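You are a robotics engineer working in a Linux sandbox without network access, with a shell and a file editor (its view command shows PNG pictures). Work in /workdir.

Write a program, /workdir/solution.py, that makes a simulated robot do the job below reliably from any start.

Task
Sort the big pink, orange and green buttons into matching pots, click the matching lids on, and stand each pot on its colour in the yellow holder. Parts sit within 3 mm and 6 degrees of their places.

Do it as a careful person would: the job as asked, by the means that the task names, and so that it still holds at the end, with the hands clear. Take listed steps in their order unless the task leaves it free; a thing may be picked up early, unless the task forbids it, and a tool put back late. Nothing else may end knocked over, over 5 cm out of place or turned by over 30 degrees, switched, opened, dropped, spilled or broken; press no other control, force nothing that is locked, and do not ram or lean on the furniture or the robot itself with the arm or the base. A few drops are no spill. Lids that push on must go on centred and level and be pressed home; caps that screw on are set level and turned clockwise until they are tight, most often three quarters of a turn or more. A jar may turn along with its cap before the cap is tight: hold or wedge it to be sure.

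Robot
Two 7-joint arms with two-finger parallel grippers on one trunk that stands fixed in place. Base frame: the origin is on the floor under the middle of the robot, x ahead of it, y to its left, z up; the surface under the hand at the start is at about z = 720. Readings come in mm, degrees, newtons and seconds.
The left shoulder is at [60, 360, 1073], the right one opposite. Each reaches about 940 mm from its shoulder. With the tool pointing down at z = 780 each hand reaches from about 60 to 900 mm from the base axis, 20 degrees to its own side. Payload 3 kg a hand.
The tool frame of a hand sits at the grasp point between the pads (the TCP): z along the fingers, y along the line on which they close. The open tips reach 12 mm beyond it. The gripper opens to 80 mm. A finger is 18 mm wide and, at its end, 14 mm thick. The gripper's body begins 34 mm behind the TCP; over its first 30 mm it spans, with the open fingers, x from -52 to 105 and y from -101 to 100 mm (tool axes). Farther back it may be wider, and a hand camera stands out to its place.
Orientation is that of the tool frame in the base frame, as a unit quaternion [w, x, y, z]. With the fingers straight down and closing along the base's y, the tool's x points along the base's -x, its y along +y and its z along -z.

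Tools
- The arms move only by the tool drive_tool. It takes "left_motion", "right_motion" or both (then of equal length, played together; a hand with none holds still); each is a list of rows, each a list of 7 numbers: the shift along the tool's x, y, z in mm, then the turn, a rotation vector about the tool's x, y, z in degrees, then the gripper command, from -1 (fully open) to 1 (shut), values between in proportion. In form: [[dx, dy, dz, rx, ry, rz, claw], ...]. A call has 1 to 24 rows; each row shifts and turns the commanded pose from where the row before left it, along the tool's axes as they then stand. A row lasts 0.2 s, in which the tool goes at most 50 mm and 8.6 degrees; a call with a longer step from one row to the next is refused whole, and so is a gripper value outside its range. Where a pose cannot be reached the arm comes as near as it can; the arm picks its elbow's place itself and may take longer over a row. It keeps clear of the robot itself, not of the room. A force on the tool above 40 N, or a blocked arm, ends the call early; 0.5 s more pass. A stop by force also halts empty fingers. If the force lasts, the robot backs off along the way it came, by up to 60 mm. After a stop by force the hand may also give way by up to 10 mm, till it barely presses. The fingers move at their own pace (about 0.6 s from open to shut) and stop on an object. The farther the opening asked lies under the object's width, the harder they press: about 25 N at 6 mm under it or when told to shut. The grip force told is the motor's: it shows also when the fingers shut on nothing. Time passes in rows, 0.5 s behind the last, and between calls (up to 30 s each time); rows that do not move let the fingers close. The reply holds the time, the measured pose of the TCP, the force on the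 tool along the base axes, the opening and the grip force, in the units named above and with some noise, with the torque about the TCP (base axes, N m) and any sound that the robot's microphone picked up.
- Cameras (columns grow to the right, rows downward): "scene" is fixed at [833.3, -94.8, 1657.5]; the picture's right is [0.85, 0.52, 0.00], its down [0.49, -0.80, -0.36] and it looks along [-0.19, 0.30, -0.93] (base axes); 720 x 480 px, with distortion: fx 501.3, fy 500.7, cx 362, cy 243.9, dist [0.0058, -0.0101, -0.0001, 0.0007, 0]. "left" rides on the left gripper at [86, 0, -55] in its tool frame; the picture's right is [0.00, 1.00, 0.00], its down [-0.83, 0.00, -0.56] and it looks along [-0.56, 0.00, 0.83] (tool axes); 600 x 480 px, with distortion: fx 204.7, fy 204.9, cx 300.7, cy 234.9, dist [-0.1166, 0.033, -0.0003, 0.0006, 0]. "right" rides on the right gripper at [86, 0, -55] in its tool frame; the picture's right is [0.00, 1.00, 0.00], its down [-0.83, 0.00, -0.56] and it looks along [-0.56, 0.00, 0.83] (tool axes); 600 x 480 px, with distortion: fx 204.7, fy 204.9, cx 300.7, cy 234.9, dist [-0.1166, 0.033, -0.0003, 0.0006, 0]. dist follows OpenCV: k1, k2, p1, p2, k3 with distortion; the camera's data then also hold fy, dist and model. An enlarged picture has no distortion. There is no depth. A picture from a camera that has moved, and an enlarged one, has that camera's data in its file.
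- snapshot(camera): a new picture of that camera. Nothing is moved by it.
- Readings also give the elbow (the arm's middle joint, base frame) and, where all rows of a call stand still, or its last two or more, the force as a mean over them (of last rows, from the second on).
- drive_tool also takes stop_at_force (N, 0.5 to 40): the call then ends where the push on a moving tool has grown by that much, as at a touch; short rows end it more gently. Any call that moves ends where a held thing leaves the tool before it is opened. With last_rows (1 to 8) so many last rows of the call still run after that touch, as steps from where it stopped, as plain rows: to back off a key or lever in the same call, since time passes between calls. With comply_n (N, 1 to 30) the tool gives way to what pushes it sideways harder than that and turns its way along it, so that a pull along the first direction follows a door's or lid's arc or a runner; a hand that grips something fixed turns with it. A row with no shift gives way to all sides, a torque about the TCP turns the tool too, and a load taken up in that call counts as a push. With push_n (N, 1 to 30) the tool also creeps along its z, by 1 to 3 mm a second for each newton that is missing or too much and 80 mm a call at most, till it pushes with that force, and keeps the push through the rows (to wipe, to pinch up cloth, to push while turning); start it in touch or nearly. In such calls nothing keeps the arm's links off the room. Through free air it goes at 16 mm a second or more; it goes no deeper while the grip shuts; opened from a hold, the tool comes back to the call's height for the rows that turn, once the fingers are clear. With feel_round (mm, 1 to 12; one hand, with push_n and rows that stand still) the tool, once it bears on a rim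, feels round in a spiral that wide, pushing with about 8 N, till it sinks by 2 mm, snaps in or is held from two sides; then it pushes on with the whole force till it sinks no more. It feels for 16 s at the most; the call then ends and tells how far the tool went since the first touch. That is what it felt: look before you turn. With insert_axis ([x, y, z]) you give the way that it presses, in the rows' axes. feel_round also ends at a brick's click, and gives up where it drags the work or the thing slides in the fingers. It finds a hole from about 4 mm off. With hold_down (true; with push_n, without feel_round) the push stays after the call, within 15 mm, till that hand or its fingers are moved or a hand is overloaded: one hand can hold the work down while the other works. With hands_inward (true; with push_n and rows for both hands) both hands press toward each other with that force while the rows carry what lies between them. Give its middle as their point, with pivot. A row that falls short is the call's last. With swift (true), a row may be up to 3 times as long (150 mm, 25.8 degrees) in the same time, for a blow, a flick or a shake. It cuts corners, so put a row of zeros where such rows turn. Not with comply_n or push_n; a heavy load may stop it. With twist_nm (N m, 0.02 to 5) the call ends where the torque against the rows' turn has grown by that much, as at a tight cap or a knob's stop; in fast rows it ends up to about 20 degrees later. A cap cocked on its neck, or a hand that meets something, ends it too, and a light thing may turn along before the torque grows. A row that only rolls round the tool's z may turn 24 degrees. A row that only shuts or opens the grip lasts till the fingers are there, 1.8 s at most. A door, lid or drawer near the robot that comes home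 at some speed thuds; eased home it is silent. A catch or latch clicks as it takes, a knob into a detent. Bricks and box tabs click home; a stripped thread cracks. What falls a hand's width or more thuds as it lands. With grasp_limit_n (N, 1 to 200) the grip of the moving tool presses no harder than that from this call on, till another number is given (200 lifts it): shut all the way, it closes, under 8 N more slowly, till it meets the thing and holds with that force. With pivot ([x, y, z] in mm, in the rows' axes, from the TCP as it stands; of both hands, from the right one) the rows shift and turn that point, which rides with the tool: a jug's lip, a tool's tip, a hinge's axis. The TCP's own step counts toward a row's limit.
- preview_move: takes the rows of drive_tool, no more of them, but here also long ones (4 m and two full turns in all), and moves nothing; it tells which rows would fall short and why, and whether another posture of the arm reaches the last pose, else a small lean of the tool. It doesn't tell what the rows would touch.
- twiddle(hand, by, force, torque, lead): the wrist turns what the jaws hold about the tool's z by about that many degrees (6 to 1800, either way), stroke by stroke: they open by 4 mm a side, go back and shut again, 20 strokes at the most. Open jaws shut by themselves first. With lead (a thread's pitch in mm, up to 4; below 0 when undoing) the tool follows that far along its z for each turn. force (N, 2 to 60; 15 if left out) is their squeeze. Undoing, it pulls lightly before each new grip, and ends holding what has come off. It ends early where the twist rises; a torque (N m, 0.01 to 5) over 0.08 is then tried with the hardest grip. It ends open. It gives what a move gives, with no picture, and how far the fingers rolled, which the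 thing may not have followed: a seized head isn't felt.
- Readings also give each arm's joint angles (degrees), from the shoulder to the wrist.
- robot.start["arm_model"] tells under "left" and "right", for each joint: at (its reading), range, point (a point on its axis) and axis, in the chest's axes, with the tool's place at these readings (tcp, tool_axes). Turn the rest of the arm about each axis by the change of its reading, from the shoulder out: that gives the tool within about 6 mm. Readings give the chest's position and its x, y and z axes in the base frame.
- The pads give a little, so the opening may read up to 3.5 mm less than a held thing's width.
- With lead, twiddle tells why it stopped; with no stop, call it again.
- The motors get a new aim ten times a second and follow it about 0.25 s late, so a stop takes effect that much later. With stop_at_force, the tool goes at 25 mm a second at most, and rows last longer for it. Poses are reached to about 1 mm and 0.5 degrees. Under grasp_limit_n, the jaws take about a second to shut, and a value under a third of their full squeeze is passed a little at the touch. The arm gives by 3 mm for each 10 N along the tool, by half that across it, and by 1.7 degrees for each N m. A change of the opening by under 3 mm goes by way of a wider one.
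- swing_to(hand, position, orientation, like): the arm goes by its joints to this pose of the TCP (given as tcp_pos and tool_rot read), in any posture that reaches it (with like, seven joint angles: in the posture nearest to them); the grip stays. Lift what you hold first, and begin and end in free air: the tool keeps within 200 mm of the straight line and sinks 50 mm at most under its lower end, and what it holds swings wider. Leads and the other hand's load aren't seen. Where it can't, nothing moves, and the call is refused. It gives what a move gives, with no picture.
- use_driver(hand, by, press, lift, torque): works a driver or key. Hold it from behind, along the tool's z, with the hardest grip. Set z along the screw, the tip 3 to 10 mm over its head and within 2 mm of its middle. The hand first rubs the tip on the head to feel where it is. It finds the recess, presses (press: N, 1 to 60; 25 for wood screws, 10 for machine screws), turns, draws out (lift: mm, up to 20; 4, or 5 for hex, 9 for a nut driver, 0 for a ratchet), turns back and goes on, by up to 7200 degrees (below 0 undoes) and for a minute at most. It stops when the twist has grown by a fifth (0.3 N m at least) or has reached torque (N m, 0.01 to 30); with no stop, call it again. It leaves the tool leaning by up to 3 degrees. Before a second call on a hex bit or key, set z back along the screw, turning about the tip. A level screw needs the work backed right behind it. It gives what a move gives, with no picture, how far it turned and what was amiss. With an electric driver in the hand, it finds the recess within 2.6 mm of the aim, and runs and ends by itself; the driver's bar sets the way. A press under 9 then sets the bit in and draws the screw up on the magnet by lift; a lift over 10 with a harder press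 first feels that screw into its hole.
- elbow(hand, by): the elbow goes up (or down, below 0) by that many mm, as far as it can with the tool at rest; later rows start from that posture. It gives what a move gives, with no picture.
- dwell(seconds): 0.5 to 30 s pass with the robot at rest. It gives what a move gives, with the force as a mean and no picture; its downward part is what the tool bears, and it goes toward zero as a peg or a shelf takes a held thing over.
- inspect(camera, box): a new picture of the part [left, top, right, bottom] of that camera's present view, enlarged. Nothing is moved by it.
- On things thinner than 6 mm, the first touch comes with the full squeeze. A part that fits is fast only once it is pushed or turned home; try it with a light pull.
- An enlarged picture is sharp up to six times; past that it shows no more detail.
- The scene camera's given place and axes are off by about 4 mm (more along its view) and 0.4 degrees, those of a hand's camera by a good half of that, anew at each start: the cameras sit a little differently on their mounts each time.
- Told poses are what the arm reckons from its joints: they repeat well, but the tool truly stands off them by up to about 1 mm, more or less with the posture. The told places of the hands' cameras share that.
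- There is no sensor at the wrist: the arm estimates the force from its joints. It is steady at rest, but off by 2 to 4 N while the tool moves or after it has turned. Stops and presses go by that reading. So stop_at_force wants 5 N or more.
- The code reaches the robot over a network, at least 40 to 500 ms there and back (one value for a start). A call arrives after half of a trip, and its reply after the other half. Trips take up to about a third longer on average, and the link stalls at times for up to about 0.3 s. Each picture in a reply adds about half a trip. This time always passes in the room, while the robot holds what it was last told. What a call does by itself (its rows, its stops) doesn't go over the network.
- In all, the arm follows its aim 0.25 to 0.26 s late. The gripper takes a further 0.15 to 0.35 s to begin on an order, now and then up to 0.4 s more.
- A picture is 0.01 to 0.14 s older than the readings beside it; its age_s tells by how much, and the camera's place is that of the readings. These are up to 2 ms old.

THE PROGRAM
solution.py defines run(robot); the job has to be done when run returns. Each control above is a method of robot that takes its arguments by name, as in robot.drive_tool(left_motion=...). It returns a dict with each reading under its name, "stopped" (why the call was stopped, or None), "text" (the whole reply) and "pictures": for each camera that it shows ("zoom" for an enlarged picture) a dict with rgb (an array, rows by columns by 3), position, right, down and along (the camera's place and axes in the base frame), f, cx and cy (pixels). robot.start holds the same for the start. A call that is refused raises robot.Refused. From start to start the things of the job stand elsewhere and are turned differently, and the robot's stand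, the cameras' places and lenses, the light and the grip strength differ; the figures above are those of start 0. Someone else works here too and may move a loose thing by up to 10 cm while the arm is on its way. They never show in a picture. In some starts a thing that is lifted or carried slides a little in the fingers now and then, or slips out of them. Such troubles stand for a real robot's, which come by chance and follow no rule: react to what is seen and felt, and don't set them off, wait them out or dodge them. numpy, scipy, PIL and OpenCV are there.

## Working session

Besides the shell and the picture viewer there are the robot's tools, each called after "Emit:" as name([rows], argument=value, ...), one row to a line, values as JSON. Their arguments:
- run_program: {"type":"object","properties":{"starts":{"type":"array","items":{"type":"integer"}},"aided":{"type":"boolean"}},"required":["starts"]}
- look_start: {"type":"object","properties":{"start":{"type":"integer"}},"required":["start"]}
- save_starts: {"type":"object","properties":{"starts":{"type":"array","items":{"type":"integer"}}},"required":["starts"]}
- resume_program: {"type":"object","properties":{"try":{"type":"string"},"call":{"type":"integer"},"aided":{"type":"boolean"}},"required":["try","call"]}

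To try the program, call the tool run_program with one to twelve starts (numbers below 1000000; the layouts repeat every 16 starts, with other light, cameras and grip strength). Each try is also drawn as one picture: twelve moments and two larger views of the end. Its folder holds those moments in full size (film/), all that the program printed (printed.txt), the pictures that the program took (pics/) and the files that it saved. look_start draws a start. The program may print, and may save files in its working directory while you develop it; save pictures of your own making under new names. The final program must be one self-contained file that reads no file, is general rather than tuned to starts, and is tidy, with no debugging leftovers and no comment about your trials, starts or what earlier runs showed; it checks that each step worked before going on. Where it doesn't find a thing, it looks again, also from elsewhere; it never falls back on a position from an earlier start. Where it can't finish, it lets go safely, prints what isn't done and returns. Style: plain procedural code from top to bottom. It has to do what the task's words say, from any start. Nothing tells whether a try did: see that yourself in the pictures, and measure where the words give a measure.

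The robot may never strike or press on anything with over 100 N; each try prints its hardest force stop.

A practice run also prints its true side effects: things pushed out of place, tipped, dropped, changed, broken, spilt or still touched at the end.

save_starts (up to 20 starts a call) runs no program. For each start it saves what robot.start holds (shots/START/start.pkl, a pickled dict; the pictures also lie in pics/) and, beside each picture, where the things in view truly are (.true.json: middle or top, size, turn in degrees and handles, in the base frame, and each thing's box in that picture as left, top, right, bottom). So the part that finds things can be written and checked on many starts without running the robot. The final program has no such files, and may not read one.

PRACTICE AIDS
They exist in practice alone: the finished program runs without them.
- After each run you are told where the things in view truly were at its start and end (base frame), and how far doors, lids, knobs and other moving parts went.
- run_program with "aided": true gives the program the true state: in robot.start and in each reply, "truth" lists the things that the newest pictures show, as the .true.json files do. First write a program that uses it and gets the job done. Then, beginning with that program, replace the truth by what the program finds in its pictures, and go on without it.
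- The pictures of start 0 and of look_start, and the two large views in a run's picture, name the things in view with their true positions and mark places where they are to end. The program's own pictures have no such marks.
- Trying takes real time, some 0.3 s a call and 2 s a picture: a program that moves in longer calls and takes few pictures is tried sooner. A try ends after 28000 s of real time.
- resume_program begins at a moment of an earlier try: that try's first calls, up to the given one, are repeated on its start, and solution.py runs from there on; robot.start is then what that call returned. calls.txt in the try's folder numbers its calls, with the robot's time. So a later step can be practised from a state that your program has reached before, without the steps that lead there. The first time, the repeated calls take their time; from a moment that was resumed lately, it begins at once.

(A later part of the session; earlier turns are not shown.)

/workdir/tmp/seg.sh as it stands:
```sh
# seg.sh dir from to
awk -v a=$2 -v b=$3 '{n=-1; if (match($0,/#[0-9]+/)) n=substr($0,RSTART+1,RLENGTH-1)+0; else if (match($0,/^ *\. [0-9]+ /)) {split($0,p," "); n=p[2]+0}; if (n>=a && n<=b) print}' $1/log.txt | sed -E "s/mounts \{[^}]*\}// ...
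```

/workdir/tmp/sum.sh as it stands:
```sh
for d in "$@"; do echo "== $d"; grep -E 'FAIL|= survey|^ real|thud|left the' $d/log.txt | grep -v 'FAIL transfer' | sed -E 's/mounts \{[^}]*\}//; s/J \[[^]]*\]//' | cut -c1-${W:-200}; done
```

Emit:
run_program(starts=[9,10,11,12,13,14,15,18,20,23], aided=true)

```text
start 9: the program ran to its end; ended at 1104 s after 606 calls; force stops 0; side effects: none; picture: runs/010_start9/film.png
truly, at the start (base frame, mm): pot holder middle [792.0, 125.0, 730.0], turned -90.0 degrees; coat button middle [832.0, 285.0, 724.0], turned -151.0 degrees; coat button middle [584.0, 69.0, 724.0], turned -96.0 degrees; coat button middle [712.0, 240.0, 728.0], turned 0.0 degrees; coat button middle [687.0, 73.0, 724.0], turned -129.0 degrees; coat button middle [732.0, 410.0, 724.0], turned 72.0 degrees; coat button middle [630.0, -55.0, 724.0], turned 54.0 degrees; coat button middle [548.0, 227.0, 724.0], turned -68.0 degrees; coat button middle [617.0, 292.0, 728.0], turned -119.0 degrees; coat button middle [602.0, 243.0, 728.0], turned -15.0 degrees; button pot middle [766.0, -70.0, 735.0], turned -178.0 degrees; button pot middle [827.0, -140.0, 735.0], turned -67.0 degrees; button pot middle [702.0, -44.0, 735.0], turned -83.0 degrees; pot lid middle [682.0, -154.0, 725.0], turned -137.0 degrees; pot lid middle [603.0, -119.0, 725.0], turned 85.0 degrees; pot lid middle [582.0, 10.0, 725.0], turned -1.0 degrees
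truly, at the end (base frame, mm): pot holder middle [792.0, 125.0, 730.0], turned -90.0 degrees; button pot middle [793.0, 194.0, 740.0], turned -178.0 degrees; button pot middle [727.0, -20.0, 735.0], turned -75.0 degrees; pot lid middle [793.0, 194.0, 754.0], turned -78.0 degrees; pot lid middle [727.0, -20.0, 749.0], turned 75.0 degrees; pot lid middle [791.0, 57.0, 754.0], turned 0.0 degrees; coat button middle [654.0, 241.0, 728.0], turned -6.0 degrees; shallow button tub middle [652.0, 215.0, 727.0], turned -90.0 degrees; coat button middle [606.0, 139.0, 728.0], turned -47.0 degrees; coat button middle [701.0, 190.0, 728.0], turned -5.0 degrees; sorting tub lid middle [885.0, 425.0, 723.0], turned -6.0 degrees

start 10: the program ran to its end; ended at 705 s after 454 calls; force stops 0; side effects: none; picture: runs/010_start10/film.png
truly, at the start (base frame, mm): pot holder middle [740.0, 78.0, 730.0], turned -95.0 degrees; coat button middle [721.0, 239.0, 724.0], turned 144.0 degrees; coat button middle [541.0, 180.0, 728.0], turned -4.0 degrees; coat button middle [495.0, 174.0, 724.0], turned -143.0 degrees; coat button middle [733.0, 301.0, 724.0], turned 16.0 degrees; coat button middle [559.0, 375.0, 724.0], turned 122.0 degrees; coat button middle [496.0, -200.0, 724.0], turned 69.0 degrees; coat button middle [685.0, 381.0, 724.0], turned -23.0 degrees; coat button middle [671.0, 328.0, 724.0], turned 71.0 degrees; coat button middle [726.0, -126.0, 724.0], turned 163.0 degrees; button pot middle [644.0, 4.0, 735.0], turned -98.0 degrees; button pot middle [696.0, -210.0, 735.0], turned 137.0 degrees; button pot middle [658.0, -75.0, 735.0], turned -137.0 degrees; pot lid middle [559.0, -210.0, 725.0], turned 88.0 degrees; pot lid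 middle [553.0, -126.0, 725.0], turned -85.0 degrees; pot lid middle [515.0, -41.0, 725.0], turned -27.0 degrees
truly, at the end (base frame, mm): pot holder middle [740.0, 78.0, 730.0], turned -95.0 degrees; coat button middle [741.0, 76.0, 733.0], turned -176.0 degrees; coat button middle [748.0, 147.0, 733.0], turned 0.0 degrees; coat button middle [744.0, 143.0, 740.0], turned 81.0 degrees; coat button middle [741.0, 74.0, 740.0], turned 69.0 degrees; button pot middle [746.0, 147.0, 740.0], turned -96.0 degrees; button pot middle [741.0, 78.0, 740.0], turned 129.0 degrees; button pot middle [735.0, 11.0, 740.0], turned -140.0 degrees; pot lid middle [746.0, 147.0, 754.0], turned 89.0 degrees; pot lid middle [741.0, 78.0, 754.0], turned -84.0 degrees; pot lid middle [735.0, 11.0, 754.0], turned -32.0 degrees; coat button middle [604.0, 191.0, 728.0], turned -6.0 degrees; shallow button tub middle [602.0, 165.0, 727.0], turned -90.0 degrees; coat button middle [651.0, 140.0, 728.0], turned -5.0 degrees; coat button middle [556.0, 89.0, 728.0], turned -47.0 degrees; sorting tub lid middle [835.0, 375.0, 723.0], turned -6.0 degrees

start 11: the program ran to its end; ended at 1008 s after 615 calls; force stops 0; side effects: none; picture: runs/010_start11/film.png
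truly, at the start (base frame, mm): pot holder middle [842.0, 25.0, 730.0], turned -90.0 degrees; coat button middle [683.0, 322.0, 724.0], turned -106.0 degrees; coat button middle [604.0, 59.0, 724.0], turned -116.0 degrees; coat button middle [825.0, 278.0, 724.0], turned -54.0 degrees; coat button middle [863.0, 210.0, 724.0], turned 34.0 degrees; coat button middle [652.0, 186.0, 728.0], turned -112.0 degrees; coat button middle [595.0, 161.0, 724.0], turned -18.0 degrees; coat button middle [750.0, 191.0, 728.0], turned -45.0 degrees; coat button middle [688.0, 93.0, 728.0], turned 36.0 degrees; coat button middle [749.0, 39.0, 728.0], turned -6.0 degrees; button pot middle [802.0, -201.0, 735.0], turned -2.0 degrees; button pot middle [790.0, -128.0, 735.0], turned 133.0 degrees; button pot middle [725.0, -215.0, 735.0], turned -24.0 degrees; pot lid middle [630.0, -237.0, 725.0], turned 127.0 degrees; pot lid middle [747.0, -43.0, 725.0], turned 75.0 degrees; pot lid middle [648.0, -105.0, 725.0], turned 71.0 degrees
truly, at the end (base frame, mm): pot holder middle [842.0, 25.0, 730.0], turned -90.0 degrees; coat button middle [721.0, -201.0, 735.0], turned 134.0 degrees; coat button middle [722.0, -203.0, 743.0], turned -29.0 degrees; button pot middle [721.0, -204.0, 735.0], turned -26.0 degrees; pot lid middle [841.0, 94.0, 754.0], turned 123.0 degrees; pot lid middle [841.0, 24.0, 754.0], turned 143.0 degrees; pot lid middle [721.0, -204.0, 749.0], turned 120.0 degrees; coat button middle [704.0, 141.0, 728.0], turned -6.0 degrees; shallow button tub middle [702.0, 115.0, 727.0], turned -90.0 degrees

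start 12: the program ran to its end; ended at 809 s after 532 calls; force stops 0; side effects: none; picture: runs/010_start12/film.png
truly, at the start (base frame, mm): pot holder middle [803.0, 87.0, 730.0], turned -86.0 degrees; coat button middle [616.0, 138.0, 728.0], turned -13.0 degrees; coat button middle [760.0, 361.0, 724.0], turned -134.0 degrees; coat button middle [831.0, 274.0, 724.0], turned 106.0 degrees; coat button middle [777.0, 228.0, 724.0], turned 79.0 degrees; coat button middle [648.0, 307.0, 724.0], turned 11.0 degrees; coat button middle [682.0, 239.0, 728.0], turned -39.0 degrees; coat button middle [696.0, -7.0, 724.0], turned 86.0 degrees; coat button middle [706.0, 86.0, 728.0], turned -135.0 degrees; coat button middle [624.0, 372.0, 724.0], turned -79.0 degrees; button pot middle [600.0, 4.0, 735.0], turned 116.0 degrees; button pot middle [676.0, -198.0, 735.0], turned 178.0 degrees; button pot middle [698.0, -74.0, 735.0], turned -80.0 degrees; pot lid middle [592.0, -197.0, 725.0], turned -58.0 degrees; pot lid middle [749.0, -174.0, 725.0], turned -92.0 degrees; pot lid middle [615.0, -93.0, 725.0], turned 15.0 degrees
truly, at the end (base frame, mm): pot holder middle [803.0, 87.0, 730.0], turned -86.0 degrees; coat button middle [807.0, 24.0, 740.0], turned 106.0 degrees; coat button middle [803.0, 86.0, 733.0], turned -123.0 degrees; button pot middle [799.0, 155.0, 740.0], turned 116.0 degrees; button pot middle [803.0, 88.0, 740.0], turned 171.0 degrees; button pot middle [807.0, 20.0, 740.0], turned -82.0 degrees; pot lid middle [799.0, 155.0, 754.0], turned -57.0 degrees; pot lid middle [803.0, 88.0, 754.0], turned -99.0 degrees; pot lid middle [807.0, 20.0, 754.0], turned 11.0 degrees; coat button middle [654.0, 191.0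, 728.0], turned -6.0 degrees; shallow button tub middle [652.0, 165.0, 727.0], turned -90.0 degrees; coat button middle [700.0, 140.0, 728.0], turned -6.0 degrees; coat button middle [605.0, 89.0, 728.0], turned -47.0 degrees; sorting tub lid middle [885.0, 375.0, 723.0], turned -6.0 degrees; sorting tub middle [885.0, 520.0, 740.0], turned -6.0 degrees

start 13: the program ran to its end; ended at 644 s after 430 calls; force stops 0; side effects: none; picture: runs/010_start13/film.png
truly, at the start (base frame, mm): pot holder middle [786.0, -17.0, 730.0], turned -91.0 degrees; coat button middle [656.0, 148.0, 728.0], turned -37.0 degrees; coat button middle [548.0, 77.0, 724.0], turned 39.0 degrees; coat button middle [616.0, 258.0, 724.0], turned -131.0 degrees; coat button middle [578.0, -185.0, 724.0], turned 32.0 degrees; coat button middle [753.0, -203.0, 724.0], turned 40.0 degrees; coat button middle [550.0, 7.0, 724.0], turned -144.0 degrees; coat button middle [768.0, 259.0, 724.0], turned 163.0 degrees; coat button middle [807.0, 142.0, 724.0], turned 92.0 degrees; coat button middle [754.0, 174.0, 724.0], turned 122.0 degrees; button pot middle [683.0, -112.0, 735.0], turned 81.0 degrees; button pot middle [714.0, -300.0, 735.0], turned -167.0 degrees; button pot middle [652.0, -226.0, 735.0], turned 91.0 degrees; pot lid middle [566.0, -257.0, 725.0], turned -115.0 degrees; pot lid middle [786.0, -305.0, 725.0], turned 176.0 degrees; pot lid middle [614.0, -122.0, 725.0], turned -88.0 degrees
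truly, at the end (base frame, mm): pot holder middle [786.0, -17.0, 730.0], turned -91.0 degrees; coat button middle [785.0, -23.0, 740.0], turned -38.0 degrees; coat button middle [791.0, 51.0, 740.0], turned 39.0 degrees; coat button middle [788.0, 52.0, 733.0], turned -140.0 degrees; button pot middle [787.0, 51.0, 740.0], turned 83.0 degrees; button pot middle [786.0, -18.0, 740.0], turned -171.0 degrees; button pot middle [786.0, -86.0, 740.0], turned 94.0 degrees; pot lid middle [787.0, 51.0, 754.0], turned -115.0 degrees; pot lid middle [786.0, -18.0, 754.0], turned 173.0 degrees; pot lid middle [786.0, -86.0, 754.0], turned -84.0 degrees; coat button middle [654.0, 91.0, 728.0], turned -6.0 degrees; sorting tub middle [885.0, 420.0, 740.0], turned -6.0 degrees; thread spool middle [835.0, -220.0, 741.0], turned -90.0 degrees; shallow button tub middle [652.0, 65.0, 727.0], turned -90.0 degrees; thread spool middle [820.0, -160.0, 741.0], turned -90.0 degrees

start 14: the program ran to its end; ended at 923 s after 493 calls; force stops 0; side effects: none; picture: runs/010_start14/film.png
truly, at the start (base frame, mm): pot holder middle [852.0, 31.0, 730.0], turned -92.0 degrees; coat button middle [631.0, 305.0, 724.0], turned -18.0 degrees; coat button middle [773.0, -64.0, 724.0], turned -52.0 degrees; coat button middle [697.0, 281.0, 724.0], turned 11.0 degrees; coat button middle [721.0, -108.0, 724.0], turned 78.0 degrees; coat button middle [732.0, -156.0, 724.0], turned 75.0 degrees; coat button middle [827.0, 279.0, 724.0], turned 95.0 degrees; coat button middle [863.0, 220.0, 724.0], turned -171.0 degrees; coat button middle [729.0, 21.0, 728.0], turned 12.0 degrees; coat button middle [689.0, 348.0, 724.0], turned 1.0 degrees; button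 pot middle [839.0, -262.0, 735.0], turned 117.0 degrees; button pot middle [763.0, -227.0, 735.0], turned -39.0 degrees; button pot middle [804.0, -140.0, 735.0], turned 99.0 degrees; pot lid middle [651.0, -238.0, 725.0], turned -168.0 degrees; pot lid middle [650.0, -161.0, 725.0], turned 11.0 degrees; pot lid middle [656.0, -60.0, 725.0], turned 17.0 degrees
truly, at the end (base frame, mm): pot holder middle [852.0, 31.0, 730.0], turned -92.0 degrees; coat button middle [853.0, 32.0, 733.0], turned 47.0 degrees; button pot middle [856.0, 100.0, 740.0], turned 121.0 degrees; button pot middle [853.0, 32.0, 740.0], turned -67.0 degrees; button pot middle [850.0, -37.0, 740.0], turned 124.0 degrees; pot lid middle [856.0, 100.0, 754.0], turned 179.0 degrees; pot lid middle [853.0, 32.0, 754.0], turned -20.0 degrees; pot lid middle [850.0, -37.0, 754.0], turned 62.0 degrees; coat button middle [704.0, 141.0, 728.0], turned -6.0 degrees; shallow button tub middle [702.0, 115.0, 727.0], turned -90.0 degrees

start 15: the program ran to its end; ended at 737 s after 430 calls; force stops 0; side effects: none; picture: runs/010_start15/film.png
truly, at the start (base frame, mm): pot holder middle [792.0, 125.0, 730.0], turned -90.0 degrees; coat button middle [720.0, 127.0, 728.0], turned 166.0 degrees; coat button middle [573.0, 380.0, 724.0], turned -155.0 degrees; coat button middle [597.0, 202.0, 728.0], turned -40.0 degrees; coat button middle [768.0, 406.0, 724.0], turned 139.0 degrees; coat button middle [830.0, 289.0, 724.0], turned -124.0 degrees; coat button middle [702.0, 36.0, 724.0], turned -84.0 degrees; coat button middle [649.0, 411.0, 724.0], turned -135.0 degrees; coat button middle [717.0, 274.0, 728.0], turned 47.0 degrees; coat button middle [556.0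, 25.0, 724.0], turned 154.0 degrees; button pot middle [630.0, 30.0, 735.0], turned -138.0 degrees; button pot middle [775.0, -80.0, 735.0], turned 72.0 degrees; button pot middle [669.0, -50.0, 735.0], turned -65.0 degrees; pot lid middle [577.0, -148.0, 725.0], turned 45.0 degrees; pot lid middle [584.0, -60.0, 725.0], turned -23.0 degrees; pot lid middle [683.0, -149.0, 725.0], turned 121.0 degrees
truly, at the end (base frame, mm): pot holder middle [791.0, 126.0, 730.0], turned -90.0 degrees; coat button middle [793.0, 125.0, 733.0], turned -137.0 degrees; coat button middle [792.0, 126.0, 740.0], turned -78.0 degrees; button pot middle [790.0, 195.0, 740.0], turned -141.0 degrees; button pot middle [792.0, 126.0, 740.0], turned 147.0 degrees; pot lid middle [790.0, 195.0, 754.0], turned 42.0 degrees; pot lid middle [792.0, 126.0, 754.0], turned 55.0 degrees; pot lid middle [791.0, 58.0, 754.0], turned 123.0 degrees; coat button middle [659.0, 230.0, 728.0], turned -7.0 degrees; shallow button tub middle [656.0, 204.0, 727.0], turned -90.0 degrees; coat button middle [609.0, 129.0, 728.0], turned -48.0 degrees; coat button middle [705.0, 179.0, 728.0], turned -6.0 degrees; sorting tub lid middle [885.0, 425.0, 723.0], turned -6.0 degrees

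start 18: the program ran to its end; ended at 981 s after 654 calls; force stops 0; side effects: none; picture: runs/010_start18/film.png
truly, at the start (base frame, mm): pot holder middle [843.0, 41.0, 730.0], turned -88.0 degrees; coat button middle [598.0, 128.0, 724.0], turned -36.0 degrees; coat button middle [880.0, 196.0, 724.0], turned 78.0 degrees; coat button middle [687.0, 202.0, 728.0], turned -113.0 degrees; coat button middle [618.0, 279.0, 724.0], turned -82.0 degrees; coat button middle [708.0, -30.0, 724.0], turned -92.0 degrees; coat button middle [659.0, -40.0, 724.0], turned -171.0 degrees; coat button middle [786.0, 287.0, 724.0], turned 14.0 degrees; coat button middle [822.0, 228.0, 724.0], turned 70.0 degrees; coat button middle [707.0, 325.0, 724.0], turned -130.0 degrees; button pot middle [735.0, -100.0, 735.0], turned -92.0 degrees; button pot middle [843.0, -235.0, 735.0], turned -97.0 degrees; button pot middle [814.0, -152.0, 735.0], turned 11.0 degrees; pot lid middle [644.0, -251.0, 725.0], turned -4.0 degrees; pot lid middle [736.0, -202.0, 725.0], turned -60.0 degrees; pot lid middle [639.0, -127.0, 725.0], turned -93.0 degrees
truly, at the end (base frame, mm): pot holder middle [843.0, 41.0, 730.0], turned -88.0 degrees; coat button middle [837.0, 108.0, 740.0], turned 77.0 degrees; coat button middle [836.0, 110.0, 733.0], turned -173.0 degrees; button pot middle [841.0, 110.0, 740.0], turned -93.0 degrees; button pot middle [843.0, 41.0, 740.0], turned -5.0 degrees; pot lid middle [841.0, 110.0, 754.0], turned -8.0 degrees; pot lid middle [843.0, 41.0, 754.0], turned 34.0 degrees; pot lid middle [846.0, -26.0, 754.0], turned -61.0 degrees; coat button middle [704.0, 141.0, 728.0], turned -6.0 degrees; shallow button tub middle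 [702.0, 115.0, 727.0], turned -90.0 degrees

start 20: the program ran to its end; ended at 681 s after 412 calls; force stops 0; side effects: none; picture: runs/010_start20/film.png
truly, at the start (base frame, mm): pot holder middle [792.0, 75.0, 730.0], turned -90.0 degrees; coat button middle [585.0, -8.0, 724.0], turned 83.0 degrees; coat button middle [550.0, 48.0, 724.0], turned 8.0 degrees; coat button middle [550.0, 145.0, 724.0], turned 136.0 degrees; coat button middle [714.0, 3.0, 724.0], turned 91.0 degrees; coat button middle [683.0, 401.0, 724.0], turned 163.0 degrees; coat button middle [705.0, 225.0, 728.0], turned -176.0 degrees; coat button middle [794.0, 267.0, 724.0], turned -3.0 degrees; coat button middle [656.0, 257.0, 728.0], turned 36.0 degrees; coat button middle [699.0, 89.0, 728.0], turned -6.0 degrees; button pot middle [652.0, -27.0, 735.0], turned -144.0 degrees; button pot middle [774.0, -117.0, 735.0], turned -102.0 degrees; button pot middle [695.0, -104.0, 735.0], turned -96.0 degrees; pot lid middle [604.0, -174.0, 725.0], turned 98.0 degrees; pot lid middle [610.0, -102.0, 725.0], turned -90.0 degrees; pot lid middle [705.0, -178.0, 725.0], turned 93.0 degrees
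truly, at the end (base frame, mm): pot holder middle [792.0, 75.0, 730.0], turned -90.0 degrees; coat button middle [791.0, 80.0, 733.0], turned 100.0 degrees; button pot middle [793.0, 143.0, 740.0], turned -145.0 degrees; button pot middle [793.0, 76.0, 740.0], turned -86.0 degrees; pot lid middle [793.0, 143.0, 754.0], turned 89.0 degrees; pot lid middle [793.0, 76.0, 754.0], turned -75.0 degrees; pot lid middle [792.0, 8.0, 754.0], turned 91.0 degrees; coat button middle [654.0, 191.0, 728.0], turned -6.0 degrees; shallow button tub middle [652.0, 165.0, 727.0], turned -90.0 degrees; coat button middle [701.0, 140.0, 728.0], turned -5.0 degrees; coat button middle [606.0, 89.0, 728.0], turned -47.0 degrees; sorting tub lid middle [885.0, 375.0, 723.0], turned -6.0 degrees

start 23: the program ran to its end; ended at 998 s after 607 calls; force stops 0; side effects: none; picture: runs/010_start23/film.png
truly, at the start (base frame, mm): pot holder middle [849.0, 74.0, 730.0], turned -84.0 degrees; coat button middle [738.0, 383.0, 724.0], turned 166.0 degrees; coat button middle [803.0, 337.0, 724.0], turned -93.0 degrees; coat button middle [597.0, -103.0, 724.0], turned -73.0 degrees; coat button middle [600.0, 152.0, 724.0], turned -111.0 degrees; coat button middle [598.0, 78.0, 724.0], turned -17.0 degrees; coat button middle [649.0, -78.0, 724.0], turned -133.0 degrees; coat button middle [677.0, 335.0, 724.0], turned 35.0 degrees; coat button middle [865.0, 215.0, 724.0], turned -5.0 degrees; coat button middle [753.0, -210.0, 724.0], turned 93.0 degrees; button pot middle [750.0, -12.0, 735.0], turned 32.0 degrees; button pot middle [827.0, -205.0, 735.0], turned 20.0 degrees; button pot middle [797.0, -95.0, 735.0], turned -64.0 degrees; pot lid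 middle [626.0, -197.0, 725.0], turned 39.0 degrees; pot lid middle [715.0, -111.0, 725.0], turned -5.0 degrees; pot lid middle [637.0, -6.0, 725.0], turned -81.0 degrees
truly, at the end (base frame, mm): pot holder middle [849.0, 75.0, 730.0], turned -85.0 degrees; coat button middle [736.0, 0.0, 735.0], turned -108.0 degrees; button pot middle [842.0, 143.0, 740.0], turned 32.0 degrees; button pot middle [732.0, -3.0, 735.0], turned 17.0 degrees; pot lid middle [842.0, 143.0, 754.0], turned 46.0 degrees; pot lid middle [732.0, -3.0, 749.0], turned -7.0 degrees; pot lid middle [855.0, 8.0, 754.0], turned -92.0 degrees; coat button middle [704.0, 191.0, 728.0], turned -6.0 degrees; shallow button tub middle [702.0, 165.0, 727.0], turned -90.0 degrees; coat button middle [656.0, 89.0, 728.0], turned -47.0 degrees; coat button middle [751.0, 140.0, 728.0], turned -5.0 degrees
```

```bash
cd /workdir; sed -i 's/|slide_free|direct=False//' tmp/sum.sh; sh tmp/sum.sh runs/010_start*
```

```text
== runs/010_start10
 = survey #29 button:9 lid:3 pot:3 closed:0 stood:0 hole:3  tilted set()
   FAIL locate #127 orange pot [ 695.9 -209.6  720.     0.     0. ] 0.00 err [-62.1 -12.6   0.5] tilt 0
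 = survey #160 button:3 lid:3 pot:3 closed:0 stood:0 hole:3  tilted set()
 = survey #277 button:0 lid:3 pot:3 closed:0 stood:0 hole:3  tilted set()
 = survey #363 button:0 lid:0 pot:0 closed:3 stood:0 hole:3  tilted set()
 = survey #452 button:0 lid:0 pot:0 closed:0 stood:2 hole:3  tilted set()
 real 641.6566133499146
== runs/010_start11
 = survey #29 button:9 lid:3 pot:3 closed:0 stood:0 hole:3  tilted set()
   FAIL put_in_pot #149 [('ton', [-13, 14, 35], 0), ('ton', [0, -3, 8], 0), ('pot', [0, 0, 15], 0)]
 = survey #179 button:2 lid:3 pot:3 closed:0 stood:0 hole:3  tilted set()
 = survey #254 button:1 lid:3 pot:2 closed:0 stood:0 hole:3  tilted {('coat button', (724.0, -213.0, 735.0), 180)}
 = survey #316 button:1 lid:1 pot:0 closed:2 stood:0 hole:3  tilted {('coat button', (724.0, -213.0, 735.0), 180)}
 = survey #398 button:0 lid:1 pot:1 closed:0 stood:2 hole:3  tilted {('coat button', (724.0, -213.0, 735.0), 180)}
   FAIL click_on #410 [('ton', [0, 1, 15], 180), ('ton', [-12, 14, 35], 0), ('ton', [1, -4, 8], 0), ('pot', [1, -1, 15], 0), ('lid', [-8, -1, 60], 0)]
 = survey #444 button:0 lid:1 pot:1 closed:0 stood:1 hole:3  tilted {('coat button', (724.0, -213.0, 735.0), 180)}
     FAIL press_home #458 
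   FAIL click_on #458 [('ton', [-1, 1, 14], 180), ('ton', [-13, 14, 34], 0), ('ton', [0, -4, 7], 0), ('pot', [0, -1, 14], 0), ('lid', [-8, 6, 58], 0)]
   FAIL carry #459 
   FAIL set_down #459 
 = survey #493 button:0 lid:1 pot:1 closed:0 stood:1 hole:3  tilted {('coat button', (721.0, -210.0, 735.0), 180)}
     FAIL press_home #507 
   FAIL click_on #507 [('ton', [0, 1, 15], 180), ('ton', [-10, 12, 35], 0), ('ton', [1, -4, 8], 0), ('pot', [1, -1, 15], 0), ('lid', [1, 7, 60], 0)]
 = survey #544 button:0 lid:1 pot:1 closed:0 stood:2 hole:3  tilted {('coat button', (721.0, -208.0, 735.0), 180)}
     FAIL press_home #559 
   FAIL click_on #559 [('ton', [-1, 1, 15], 180), ('ton', [-9, 11, 35], 0), ('ton', [0, -4, 8], 0), ('pot', [0, -1, 15], 0), ('lid', [-8, 7, 59], 0)]
   FAIL carry #560 
   FAIL set_down #560 
 = survey #596 button:0 lid:1 pot:1 closed:0 stood:1 hole:3  tilted {('coat button', (721.0, -201.0, 735.0), 180)}
 real 950.6451873779297
== runs/010_start12
 = survey #29 button:9 lid:3 pot:3 closed:0 stood:0 hole:3  tilted set()
 = survey #210 button:0 lid:3 pot:3 closed:0 stood:0 hole:3  tilted set()
 = survey #292 button:0 lid:0 pot:0 closed:3 stood:0 hole:3  tilted set()
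     FAIL locate #311 green stood [807.6  20.1 720.    0.    0. ] 0.60 err [ 0.6  0.1 -4.5] tilt 0
   FAIL stand_in #311 [('ton', [-1, 4, 20], 0), ('ton', [0, 4, 13], 0), ('ton', [1, 0, 28], 0), ('pot', [-1, 0, 20], 0), ('lid', [-1, 0, 34], 0)]
 FAIL survey #341 button:0 lid:0 pot:0 closed:2 stood:1 hole:3  tilted set()
 = survey #371 button:0 lid:0 pot:0 closed:2 stood:1 hole:3  tilted set()
 FAIL survey #440 button:0 lid:0 pot:0 closed:0 stood:3 hole:3  tilted set()
 FAIL survey #470 button:0 lid:0 pot:0 closed:0 stood:3 hole:3  tilted set()
 FAIL survey #500 button:0 lid:0 pot:0 closed:0 stood:3 hole:3  tilted set()
 FAIL survey #530 button:0 lid:0 pot:0 closed:0 stood:3 hole:3  tilted set()
 real 793.8022508621216
== runs/010_start13
 = survey #29 button:9 lid:3 pot:3 closed:0 stood:0 hole:3  tilted set()
 = survey #207 button:0 lid:3 pot:3 closed:0 stood:0 hole:3  tilted set()
 = survey #285 button:0 lid:0 pot:0 closed:3 stood:0 hole:3  tilted set()
 FAIL survey #368 button:0 lid:0 pot:0 closed:0 stood:3 hole:3  tilted set()
 FAIL survey #398 button:0 lid:0 pot:0 closed:0 stood:3 hole:3  tilted set()
 = survey #428 button:0 lid:0 pot:0 closed:0 stood:2 hole:3  tilted set()
 real 617.6545391082764
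== runs/010_start14
 = survey #29 button:9 lid:3 pot:3 closed:0 stood:0 hole:3  tilted set()
   FAIL locate #104 green button [668.  96. 724.   0.   0.] 0.00 err [-39.   51.   -0.2] tilt 0
   FAIL pick #104 
 = survey #133 button:5 lid:3 pot:3 closed:0 stood:0 hole:3  tilted set()
 = survey #299 button:0 lid:3 pot:3 closed:0 stood:0 hole:3  tilted set()
 = survey #377 button:0 lid:0 pot:0 closed:3 stood:0 hole:3  tilted set()
 = survey #491 button:0 lid:0 pot:0 closed:0 stood:2 hole:3  tilted set()
 real 790.4338781833649
== runs/010_start15
 = survey #29 button:9 lid:3 pot:3 closed:0 stood:0 hole:3  tilted set()
 = survey #206 button:0 lid:3 pot:3 closed:0 stood:0 hole:3  tilted set()
 = survey #285 button:0 lid:0 pot:0 closed:3 stood:0 hole:3  tilted set()
     FAIL locate #305 green stood [791.3  57.3 719.8   0.    0. ] 0.38 err [ 0.3  0.3 -4.7] tilt 0
   FAIL stand_in #305 [('ton', [3, -3, 20], 0), ('ton', [2, 0, 28], 0), ('ton', [0, 1, 13], 0), ('pot', [0, 0, 20], 0), ('lid', [0, 0, 34], 0)]
 FAIL survey #335 button:0 lid:0 pot:0 closed:2 stood:1 hole:3  tilted set()
 = survey #365 button:0 lid:0 pot:0 closed:2 stood:1 hole:3  tilted set()
 = survey #428 button:0 lid:0 pot:0 closed:0 stood:3 hole:3  tilted set()
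 real 660.9553062915802
== runs/010_start18
 = survey #29 button:9 lid:3 pot:3 closed:0 stood:0 hole:3  tilted set()
 = survey #261 button:0 lid:3 pot:3 closed:0 stood:0 hole:3  tilted set()
 = survey #344 button:0 lid:0 pot:0 closed:3 stood:0 hole:3  tilted set()
     FAIL locate #384 pink stood [839.9 110.3 719.9   0.    0. ] 0.62 err [-1.1  0.3 -4.6] tilt 0
   FAIL stand_in #384 [('ton', [-3, -2, 20], 0), ('ton', [-4, 0, 13], 0), ('ton', [0, 1, 28], 0), ('pot', [1, 0, 20], 0), ('lid', [1, 0, 34], 0)]
 = survey #414 button:0 lid:0 pot:0 closed:1 stood:2 hole:3  tilted set()
   FAIL carry #436 
 = survey #470 button:0 lid:0 pot:0 closed:1 stood:2 hole:3  tilted set()
   FAIL carry #479 
 = survey #513 button:0 lid:0 pot:0 closed:1 stood:2 hole:3  tilted set()
   FAIL carry #521 
 = survey #557 button:0 lid:0 pot:0 closed:1 stood:2 hole:3  tilted set()
   FAIL carry #566 
 = survey #601 button:0 lid:0 pot:0 closed:1 stood:2 hole:3  tilted set()
 = survey #652 button:0 lid:0 pot:0 closed:0 stood:3 hole:3  tilted set()
 real 933.7564601898193
== runs/010_start20
 = survey #29 button:9 lid:3 pot:3 closed:0 stood:0 hole:3  tilted set()
 = survey #207 button:0 lid:3 pot:3 closed:0 stood:0 hole:3  tilted set()
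 = survey #293 button:0 lid:0 pot:0 closed:3 stood:0 hole:3  tilted set()
     FAIL locate #313 green stood [791.2   7.2 719.7   0.    0. ] 0.58 err [-0.8  0.2 -4.8] tilt 0
   FAIL stand_in #313 [('ton', [1, -1, 28], 0), ('ton', [2, 2, 13], 0), ('ton', [2, 2, 20], 0), ('pot', [1, 0, 20], 0), ('lid', [1, 0, 34], 0)]
 = survey #343 button:0 lid:0 pot:0 closed:2 stood:1 hole:3  tilted set()
 = survey #410 button:0 lid:0 pot:0 closed:0 stood:2 hole:3  tilted set()
 real 648.9453494548798
== runs/010_start23
 = survey #29 button:9 lid:3 pot:3 closed:0 stood:0 hole:3  tilted set()
   FAIL locate #74 green button [600.4 151.1 719.9   0.    0. ] 0.62 err [ 0.4 -0.9 -0.3] tilt 0
   FAIL pick #74 
 = survey #103 button:6 lid:3 pot:3 closed:0 stood:0 hole:3  tilted set()
   FAIL pick #127 
 = survey #158 button:5 lid:3 pot:3 closed:0 stood:0 hole:3  tilted set()
 = survey #298 button:0 lid:3 pot:3 closed:0 stood:0 hole:3  tilted set()
 = survey #376 button:0 lid:0 pot:0 closed:3 stood:0 hole:3  tilted set()
   FAIL carry #386 
 = survey #420 button:0 lid:0 pot:0 closed:3 stood:0 hole:3  tilted set()
   FAIL carry #429 
 = survey #462 button:0 lid:0 pot:0 closed:3 stood:0 hole:3  tilted set()
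     FAIL locate #482 green stood [855.4   5.  719.9   0.    0. ] 0.60 err [ 0.4 -2.  -4.6] tilt 0
   FAIL stand_in #482 [('ton', [4, 4, 20], 0), ('ton', [0, 2, 28], 0), ('ton', [2, 2, 13], 0), ('pot', [0, 2, 20], 0), ('lid', [0, 2, 34], 0)]
 = survey #512 button:0 lid:0 pot:0 closed:2 stood:1 hole:3  tilted set()
     FAIL locate #531 pink stood [842.3 140.5 720.1   0.    0. ] 0.62 err [-0.7 -2.5 -4.4] tilt 0
   FAIL stand_in #531 [('ton', [1, 3, 28], 0), ('ton', [2, 1, 13], 0), ('ton', [1, 3, 20], 0), ('pot', [1, 2, 20], 0), ('lid', [1, 2, 34], 0)]
 = survey #561 button:0 lid:0 pot:0 closed:2 stood:1 hole:3  tilted set()
   FAIL carry #601 
 real 866.64608502388
== runs/010_start9
 = survey #29 button:9 lid:3 pot:3 closed:0 stood:0 hole:3  tilted set()
 = survey #246 button:0 lid:3 pot:3 closed:0 stood:0 hole:3  tilted set()
 = survey #324 button:0 lid:0 pot:0 closed:3 stood:0 hole:3  tilted set()
     FAIL locate #344 green stood [790.8  57.5 719.8   0.    0. ] 0.60 err [-0.2  0.5 -4.7] tilt 0
   FAIL stand_in #344 [('ton', [4, -2, 20], 0), ('ton', [5, -1, 13], 0), ('ton', [-1, -1, 28], 0), ('pot', [0, -1, 20], 0), ('lid', [0, -1, 34], 0)]
 = survey #374 button:0 lid:0 pot:0 closed:2 stood:1 hole:3  tilted set()
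     FAIL locate #392 pink stood [790.8 193.5 720.1   0.    0. ] 0.60 err [-1.2  0.5 -4.4] tilt 0
   FAIL stand_in #392 [('ton', [3, 0, 20], 0), ('ton', [4, -1, 13], 0), ('ton', [3, 0, 28], 0), ('pot', [1, -1, 20], 0), ('lid', [1, -1, 34], 0)]
 FAIL survey #422 button:0 lid:0 pot:0 closed:1 stood:2 hole:3  tilted set()
 = survey #452 button:0 lid:0 pot:0 closed:2 stood:1 hole:3  tilted set()
   . 461 847.4 left 3  [792.1, 159.8, 806.5] F [-1.3, -0.1, 0.0] w 0.0 31.2  stopped in row 3 (left hand): the held thing left the tool; the commanded pose is now the measured one
   FAIL carry #461 
 = survey #492 button:0 lid:0 pot:0 closed:1 stood:1 hole:3  tilted set()
   FAIL locate #514 orange hole [791.3 125.6 720.1   0.    0. ] 0.43 err [-0.7  0.6  0.6] tilt 0
 = survey #548 button:0 lid:0 pot:0 closed:2 stood:1 hole:3  tilted set()
   . 573 1050.8 left 5  [722.0, -19.0, 807.2] F [-0.3, 0.4, -0.1] w 0.0 30.5  stopped in row 5 (left hand): the held thing left the tool; the commanded pose is now the measured one
   FAIL carry #573 
 FAIL survey #604 button:0 lid:0 pot:0 closed:1 stood:2 hole:3  tilted set()
 real 919.0275218486786
```

```bash
cd /workdir && W=220 sh tmp/seg.sh runs/010_start11 131 149 | sed -E 's/J \[[^]]*\]//'; echo; W=300 sh tmp/seg.sh runs/010_start18 428 440; echo;  W=300 sh tmp/seg.sh runs/010_start23 376 387 | grep -v '^      \.'; grep -h 'plan #' runs/010_start18/log.txt | tail -5
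```

```text
     = count_in #131 3
   = put_in_pot #131 [('ton', [1, 0, 8], 0), ('ton', [3, -1, 23], 0), ('ton', [2, 1, 15], 0), ('pot', [0, 0, 15], 0)]
 = transfer #131 
 transfer #131 t=221.4 green button [863.4 209.4 719.3   0.    0. ] -> green pot [ 724.9 -214.2  719.8    0.     0. ]
   = plan #131 left direct=True merit 7.3 room [28. 50.] take [ 863.4  209.4  736.2 -160.6  -36. ] put [ 724.9 -214.2  769.2 -220.8  -36. ]
   . 132 223.1 right 3  [771.6, -201.0, 818.7] F [1.0, -0.2, 1.4] w 37.5 0.1 
   . 133 226.0 right 11  [500.5, -419.9, 920.2] F [1.5, -0.7, -1.1] w 37.5 0.0 
   . 134 228.7 left 10  [807.6, 289.5, 787.2] F [-0.1, 0.4, 0.4] w 36.9 0.0 
   = locate #135 green button [863.5 209.1 719.3   0.    0. ] 0.90 err [ 0.5 -0.9 -0.9] tilt 0
   . 136 230.9 left 6  [864.2, 209.9, 782.3] F [-0.3, 0.0, 1.8] w 36.9 0.1 
   . 137 232.0 left 2  [863.8, 209.1, 782.5] F [-0.8, 0.4, 1.3] w 36.9 0.0 
   . 138 235.7 left 15 S7 [863.6, 208.4, 736.6] F [1.9, -0.1, -0.2] w 36.9 0.1 
   . 139 237.0 left 1  [863.6, 208.4, 736.5] F [1.0, 0.0, 0.3] w 26.7 20.9 
   = pick #139 
   . 140 238.7 left 5  [863.5, 208.7, 787.8] F [1.3, -0.2, -0.2] w 26.7 21.4 
   . 141 243.6 left 21  [774.1, -143.4, 789.3] F [-0.1, -0.5, -1.3] w 26.7 21.2 
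   = carry #141 
   check_grip #142 prior err [ 0.2 -0.6 -0.1] tilt 0
   = check_grip #142 foot [-10.2   0.1  13. ] pose [ 773.6 -143.1  772.8   -8.7   -8.7] 0.95 err [-1.   0.4  0.5] tilt 0
   = locate #142 green pot [ 724.7 -214.9  719.8    0.     0. ] 0.81 err [-0.3  0.1  0.3] tilt 0
   . 143 245.8 left 6  [717.9, -208.5, 793.6] F [-0.4, 0.4, -2.9] w 26.7 21.0 
   put_in_pot #143 [ 727.9 -217.5  768.3 -220.8  -23.8]
     . 144 246.9 left 2  [717.7, -207.9, 792.9] F [1.9, -0.2, -0.5] w 26.7 20.8 
     . 145 249.1 left 9 S7 [714.1, -202.7, 766.8] F [0.1, -1.9, -2.1] w 26.7 20.8  stopped in row 7 (left hand): force
     . 146 250.3 left 1  [713.9, -202.5, 766.8] F [-0.3, -1.5, -1.7] w 36.6 0.0 
     . 147 251.6 left 3  [713.2, -202.3, 788.2] F [-0.8, 0.9, -1.3] w 36.6 0.0 
     . 148 252.8 left 2  [713.8, -202.1, 787.5] F [-0.6, 0.5, -2.1] w 36.6 0.0 
     = count_in #149 1
   FAIL put_in_pot #149 [('ton', [-13, 14, 35], 0), ('ton', [0, -3, 8], 0), ('pot', [0, 0, 15], 0)]
 FAIL transfer #149 
 survey #149 t=252.8

   . 428 655.4 right 4  [702.1, -56.4, 817.1] F [2.9, 0.1, 0.2] w 60.2 0.0 J [-118  -56  137   92   48   44 -193]
   . 429 658.5 right 12  [497.9, -419.3, 918.6] F [0.9, -0.5, 2.2] w 60.2 0.0 J [ -90  -23   85  146   36   42 -194]
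   . 430 662.3 left 16  [630.8, -111.9, 798.4] F [0.9, 0.3, 0.9] w 60.5 0.1 J [-118  -52  157   94   39   19 -197]
   = locate #431 orange closed [702.4 -54.4 720.    0.    0. ] 1.00 err [-0.6  0.6  0.5] tilt 0
   . 432 664.1 left 6  [703.2, -54.3, 782.9] F [1.8, 0.0, 1.2] w 60.5 0.0 J [-129  -57  160   86   40   21 -205]
   . 433 666.7 left 10 S7 [702.2, -54.7, 755.7] F [0.7, 0.7, 0.5] w 60.5 0.0 J [-130  -60  161   84   40   19 -205]
   . 434 668.4 left 1  [702.8, -54.2, 755.4] F [0.1, -0.2, -0.2] w 49.4 32.5 J [-130  -60  161   84   40   19 -206]
   = pick #434 
   . 435 669.9 left 5  [702.7, -54.6, 807.8] F [-1.4, -0.4, -2.0] w 49.4 31.7 J [-128  -54  158   87   39   22 -204]
   . 436 671.7 left 8  [754.5, 20.3, 808.2] F [-1.5, 1.4, -0.8] w 49.4 31.9 J [-139  -54  163   85   34   24 -209]
   FAIL carry #436 
   . 437 673.4 left 5  [702.6, -55.5, 807.0] F [-2.4, 1.3, -3.0] w 49.4 32.3 J [-130  -53  162   88   34   22 -202]
   = carry #437 
   . 438 677.2 left 16 S6 [701.6, -55.4, 756.5] F [1.2, 0.9, 1.0] w 49.4 32.1 J [-132  -59  164   84   35   18 -203]
   . 439 678.3 left 1  [701.6, -55.5, 756.6] F [1.3, 0.7, 1.3] w 60.2 0.1 J [-132  -59  164   84   35   18 -203]
   . 440 679.7 left 4  [701.8, -55.5, 788.9] F [2.0, 0.0, 0.1] w 60.2 0.0 J [-131  -55  163   87   34   20 -202]
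   = set_down #440 
   = put_back #440 
 FAIL transfer #440 
 survey #440 t=679.7

 = survey #376 button:0 lid:0 pot:0 closed:3 stood:0 hole:3  tilted set()
 transfer #376 t=607.1 green closed [798.8 -94.8 719.7   0.    0. ] -> green hole [856.    6.5 719.8   0.    0. ]
   = plan #376 left direct=True merit 7.2 room [21.9 19.5] take [ 798.8  -94.8  755.7 -205.6  -36. ] put [ 856.     6.5  760.8 -215.9  -36. ]
   . 377 616.0 right 8  [499.8, -419.1, 918.3] F [-0.4, 0.5, -0.7] w 60.0 0.1 J [ -83  -10   77  147   17   37 -192]
   . 378 618.5 left 8  [722.8, -158.9, 787.3] F [2.0, -3.4, 2.5] w 59.6 0.0 J [-118  -74  147   65   46   16 -186]
   = locate #379 green closed [797.4 -97.  719.7   0.    0. ] 1.00 err [-0.6 -2.   0.2] tilt 0
   . 380 621.0 left 7  [800.7, -96.3, 782.7] F [1.6, -2.5, 1.5] w 59.6 0.1 J [-131  -80  149   51   44   21 -190]
   . 381 622.2 left 2  [798.9, -96.1, 782.2] F [2.9, -3.2, 2.9] w 59.6 0.1 J [-131  -80  150   51   44   21 -191]
   . 382 623.3 left 2  [798.5, -97.0, 783.4] F [1.8, -4.0, 4.2] w 59.6 0.1 J [-131  -80  150   52   45   20 -191]
   . 383 626.0 left 10 S7 [797.8, -96.9, 756.2] F [-0.5, 1.7, -2.0] w 59.6 0.0 J [-132  -84  150   47   44   20 -190]
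   . 384 627.9 left 1  [797.8, -96.9, 756.3] F [-0.1, 1.8, -2.3] w 49.6 21.8 J [-132  -84  150   47   44   20 -190]
   = pick #384 
   . 385 629.6 left 5  [798.0, -96.7, 806.8] F [0.1, 2.3, -2.9] w 49.6 21.7 J [-130  -76  150   56   45   21 -192]
   . 386 631.0 left 7  [799.2, -39.9, 807.1] F [-0.3, 0.3, -1.5] w 49.6 21.5 J [-138  -66  164   69   43   13 -208]
   FAIL carry #386 
   . 387 632.7 left 5  [798.9, -94.9, 807.2] F [0.8, 2.4, -2.5] w 49.6 21.9 J [-132  -75  154   56   39   20 -190]
   = carry #387 
   = plan #427 left direct=True merit 6.4 room [50.   3.1] take [ 702.   -56.   755.5 -212.9  -22. ] put [ 842.9   42.4  759.7 -214.1  -22. ]
   = plan #470 left direct=True merit 2.6 room [42.   3.3] take [ 700.9  -56.1  755.  -183.   -22. ] put [ 842.7   42.4  759.7 -214.1  -22. ]
   = plan #513 left direct=True merit -1.9 room [41.4  3.3] take [ 700.   -56.   754.9 -153.   -22. ] put [ 842.8   42.4  759.8 -214.1  -22. ]
   = plan #557 left direct=True merit -6.3 room [47.2  3.3] take [ 699.2  -56.8  754.6 -123.1  -22. ] put [ 842.8   42.5  759.4 -214.1  -22. ]
   = plan #601 left direct=True merit -12.3 room [39.6  3.6] take [698.3 -56.2 754.9  50.9 -22. ] put [ 842.4   42.5  759.7 -214.1  -22. ]
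```

```bash
cd /workdir && W=220 sh tmp/seg.sh runs/010_start9 452 462 | sed -E 's/J \[[^]]*\]//'; W=220 sh tmp/seg.sh runs/010_start9 548 574 | sed -E 's/J \[[^]]*\]//'; grep -A7 '= survey #452' runs/010_start9/log.txt | tail -7 | cut -c1-150
```

```text
 = survey #452 button:0 lid:0 pot:0 closed:2 stood:1 hole:3  tilted set()
 transfer #452 t=822.7 pink closed [791.8 193.2 725.1   0.    0. ] -> pink hole [792.3 191.3 716.4   0.    0. ]
   = plan #452 left direct=True merit -24.2 room [29.7 -3.5] take [791.8 193.2 758.1 -90.8   0. ] put [792.3 191.3 754.4 -91.    0. ]
   . 453 831.1 right 8  [500.5, -416.6, 920.3] F [-0.4, -0.1, 3.0] w 59.7 0.0 
   . 454 834.8 left 14  [792.9, 193.1, 807.9] F [-0.6, -0.3, -0.3] w 60.0 0.1 
   = locate #455 pink closed [792.  193.1 725.1   0.    0. ] 0.67 err [-0.   0.1  0.6] tilt 0
   . 456 836.9 left 3  [793.2, 193.0, 783.0] F [0.2, 0.4, -0.7] w 60.0 0.0 
   . 457 838.2 left 2  [791.9, 193.5, 783.4] F [0.4, 0.2, -1.7] w 60.0 0.1 
   . 458 841.0 left 10 S7 [792.6, 193.2, 758.2] F [-1.3, -1.1, 0.8] w 60.0 0.1 
   . 459 843.0 left 1  [792.6, 193.2, 758.4] F [-0.9, -0.9, 0.9] w 48.7 39.7 
   = pick #459 
   . 460 844.9 left 5  [792.0, 193.8, 806.5] F [-0.8, -0.6, 0.6] w 48.7 39.9 
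   . 461 847.4 left 3  [792.1, 159.8, 806.5] F [-1.3, -0.1, 0.0] w 0.0 31.2  stopped in row 3 (left hand): the held thing left the tool; the commanded pose is now the measured one
   FAIL carry #461 
   . 462 849.0 left 1  [792.1, 159.8, 806.5] F [-1.4, 0.1, -0.1] w 59.7 0.0 
 FAIL transfer #462 
 survey #462 t=849.0
 = survey #548 button:0 lid:0 pot:0 closed:2 stood:1 hole:3  tilted set()
 transfer #548 t=996.3 pink closed [797.8 155.2 741.1   0.    0. ] -> pink hole [791.2 193.8 720.1   0.    0. ]
   = plan #548 left direct=True merit 20.0 room [47. 50.] take [ 797.8  155.2  774.1 -177.5    0. ] put [ 791.2  193.8  758.1 -174.8    0. ]
   . 549 1005.6 right 8  [500.4, -420.3, 918.6] F [0.5, -0.2, 1.1] w 60.0 0.0 
   . 550 1007.4 left 4  [782.9, 131.0, 807.2] F [-0.8, 0.0, -0.8] w 60.3 0.1 
   = locate #551 pink closed [797.8 155.2 741.1   0.    0. ] 0.83 err [-1.2  0.2  0.6] tilt 0
   . 552 1009.6 left 3  [798.7, 154.9, 782.6] F [-0.7, 0.6, -0.2] w 60.3 0.1 
   . 553 1011.6 left 6 S7 [798.8, 155.2, 773.4] F [0.9, -0.9, 0.6] w 60.3 0.2 
   . 554 1013.6 left 1  [798.8, 155.2, 773.5] F [1.1, -1.2, 0.1] w 49.3 40.2 
   = pick #554 
   . 555 1015.3 left 4  [798.5, 154.6, 806.7] F [0.7, -0.7, -0.7] w 49.3 40.1 
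   . 556 1018.0 left 5  [760.4, 192.9, 806.4] F [1.9, -0.1, -1.0] w 49.3 39.4 
   = carry #556 
   check_grip #557 prior err [-0.5 -0.1  0.5] tilt 0
   = check_grip #557 foot [-1.8 -0.2 32.4] pose [758.7 193.1 774.    0.1  -0.2] 0.84 err [-1.3  0.   0.5] tilt 0
   = locate #557 pink hole [791.2 193.5 720.1   0.    0. ] 1.00 err [-0.8 68.5  0.6] tilt 0
   . 558 1020.5 left 4  [794.3, 192.5, 780.8] F [0.6, 0.2, 0.0] w 49.3 40.1 
   stand_in #558 [ 793.   193.4  757.6 -174.8    0. ]
     . 559 1022.4 left 5 S7 [794.1, 192.3, 776.0] F [-0.2, -0.3, -0.7] w 49.3 40.3 
     . 560 1023.7 left 2  [793.6, 192.4, 776.4] F [-0.3, 0.4, -1.7] w 49.3 39.7 
     . 561 1025.0 left 2  [793.0, 193.4, 776.3] F [-0.4, 0.5, -1.6] w 49.3 39.9 
     . 562 1029.7 left 19 S7 [793.1, 193.7, 757.4] F [-0.2, -0.8, 3.4] w 49.3 39.9 
     . 563 1031.2 left 3  [793.0, 193.7, 757.5] F [0.0, -0.8, 0.8] w 49.3 40.1 
     . 564 1032.7 left 1  [793.0, 193.8, 757.5] F [-0.1, -0.6, 1.3] w 60.3 0.0 
     . 565 1034.4 left 4  [792.9, 194.2, 788.2] F [-0.3, -1.4, 1.6] w 60.3 0.0 
     . 566 1036.5 left 2  [777.8, 218.6, 798.1] F [0.6, -1.1, 0.2] w 60.3 0.0 
     = locate #567 pink stood [792.2 194.  720.1   0.    0. ] 0.81 err [-0.8  0.  -4.4] tilt 0
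   = stand_in #567 [('ton', [0, 2, 20], 0), ('ton', [4, 1, 13], 0), ('ton', [5, 0, 28], 0), ('pot', [2, 1, 20], 0), ('lid', [2, 1, 34], 0)]
 = transfer #567 
 transfer #567 t=1036.5 orange closed [721.5 -19.1 720.2   0.    0. ] -> orange hole [791.  125.5 719.9   0.    0. ]
   = plan #567 left direct=True merit 19.6 room [32.5 19. ] take [721.5 -19.1 753.2 -89.8   0. ] put [791.  125.5 757.9 -89.8   0. ]
   . 568 1040.7 left 13  [722.0, -26.8, 798.7] F [1.0, -0.2, 0.6] w 60.3 0.1 
   = locate #569 orange closed [722.4 -19.2 720.2   0.    0. ] 1.00 err [-0.6  0.8  0.7] tilt 0
   . 570 1043.4 left 2  [722.0, -18.6, 783.6] F [0.0, -0.6, 1.5] w 60.3 0.1 
   . 571 1046.5 left 11 S7 [722.4, -19.3, 754.1] F [0.2, 0.2, -0.4] w 60.3 0.1 
   . 572 1048.3 left 1  [722.4, -19.2, 754.2] F [0.1, 0.5, -0.3] w 49.0 40.2 
   = pick #572 
   . 573 1050.8 left 5  [722.0, -19.0, 807.2] F [-0.3, 0.4, -0.1] w 0.0 30.5  stopped in row 5 (left hand): the held thing left the tool; the commanded pose is now the measured one
   FAIL carry #573 
   . 574 1052.5 left 1  [722.0, -19.0, 807.2] F [-0.5, 0.2, 0.1] w 60.3 0.1 
 FAIL transfer #574 
 survey #574 t=1052.5
      . orange closed [ 825.8 -139.4  720.1    0.     0. ] 0.93 err [-2.2  0.6  0.6] tilt 0
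      . pink closed [791.8 193.2 725.1   0.    0. ] 0.74 err [-0.2  0.2  0.6] tilt 0
      . green stood [790.2  57.7 720.1   0.    0. ] 0.66 err [-0.8  0.7 -4.4] tilt 0
      . green hole [790.5  57.5 718.7   0.    0. ] 0.36 err [ -1.5 -67.5  -0.8] tilt 0
      . orange hole [791.3 125.6 720.4   0.    0. ] 0.97 err [-0.7  0.6  0.9] tilt 0
      . pink hole [792.3 191.3 716.4   0.    0. ] 0.33 err [ 0.3 66.3 -3.1] tilt 0
 transfer #452 t=822.7 pink closed [791.8 193.2 725.1   0.    0. ] -> pink hole [792.3 191.3 716.4   0.    0. ]
```

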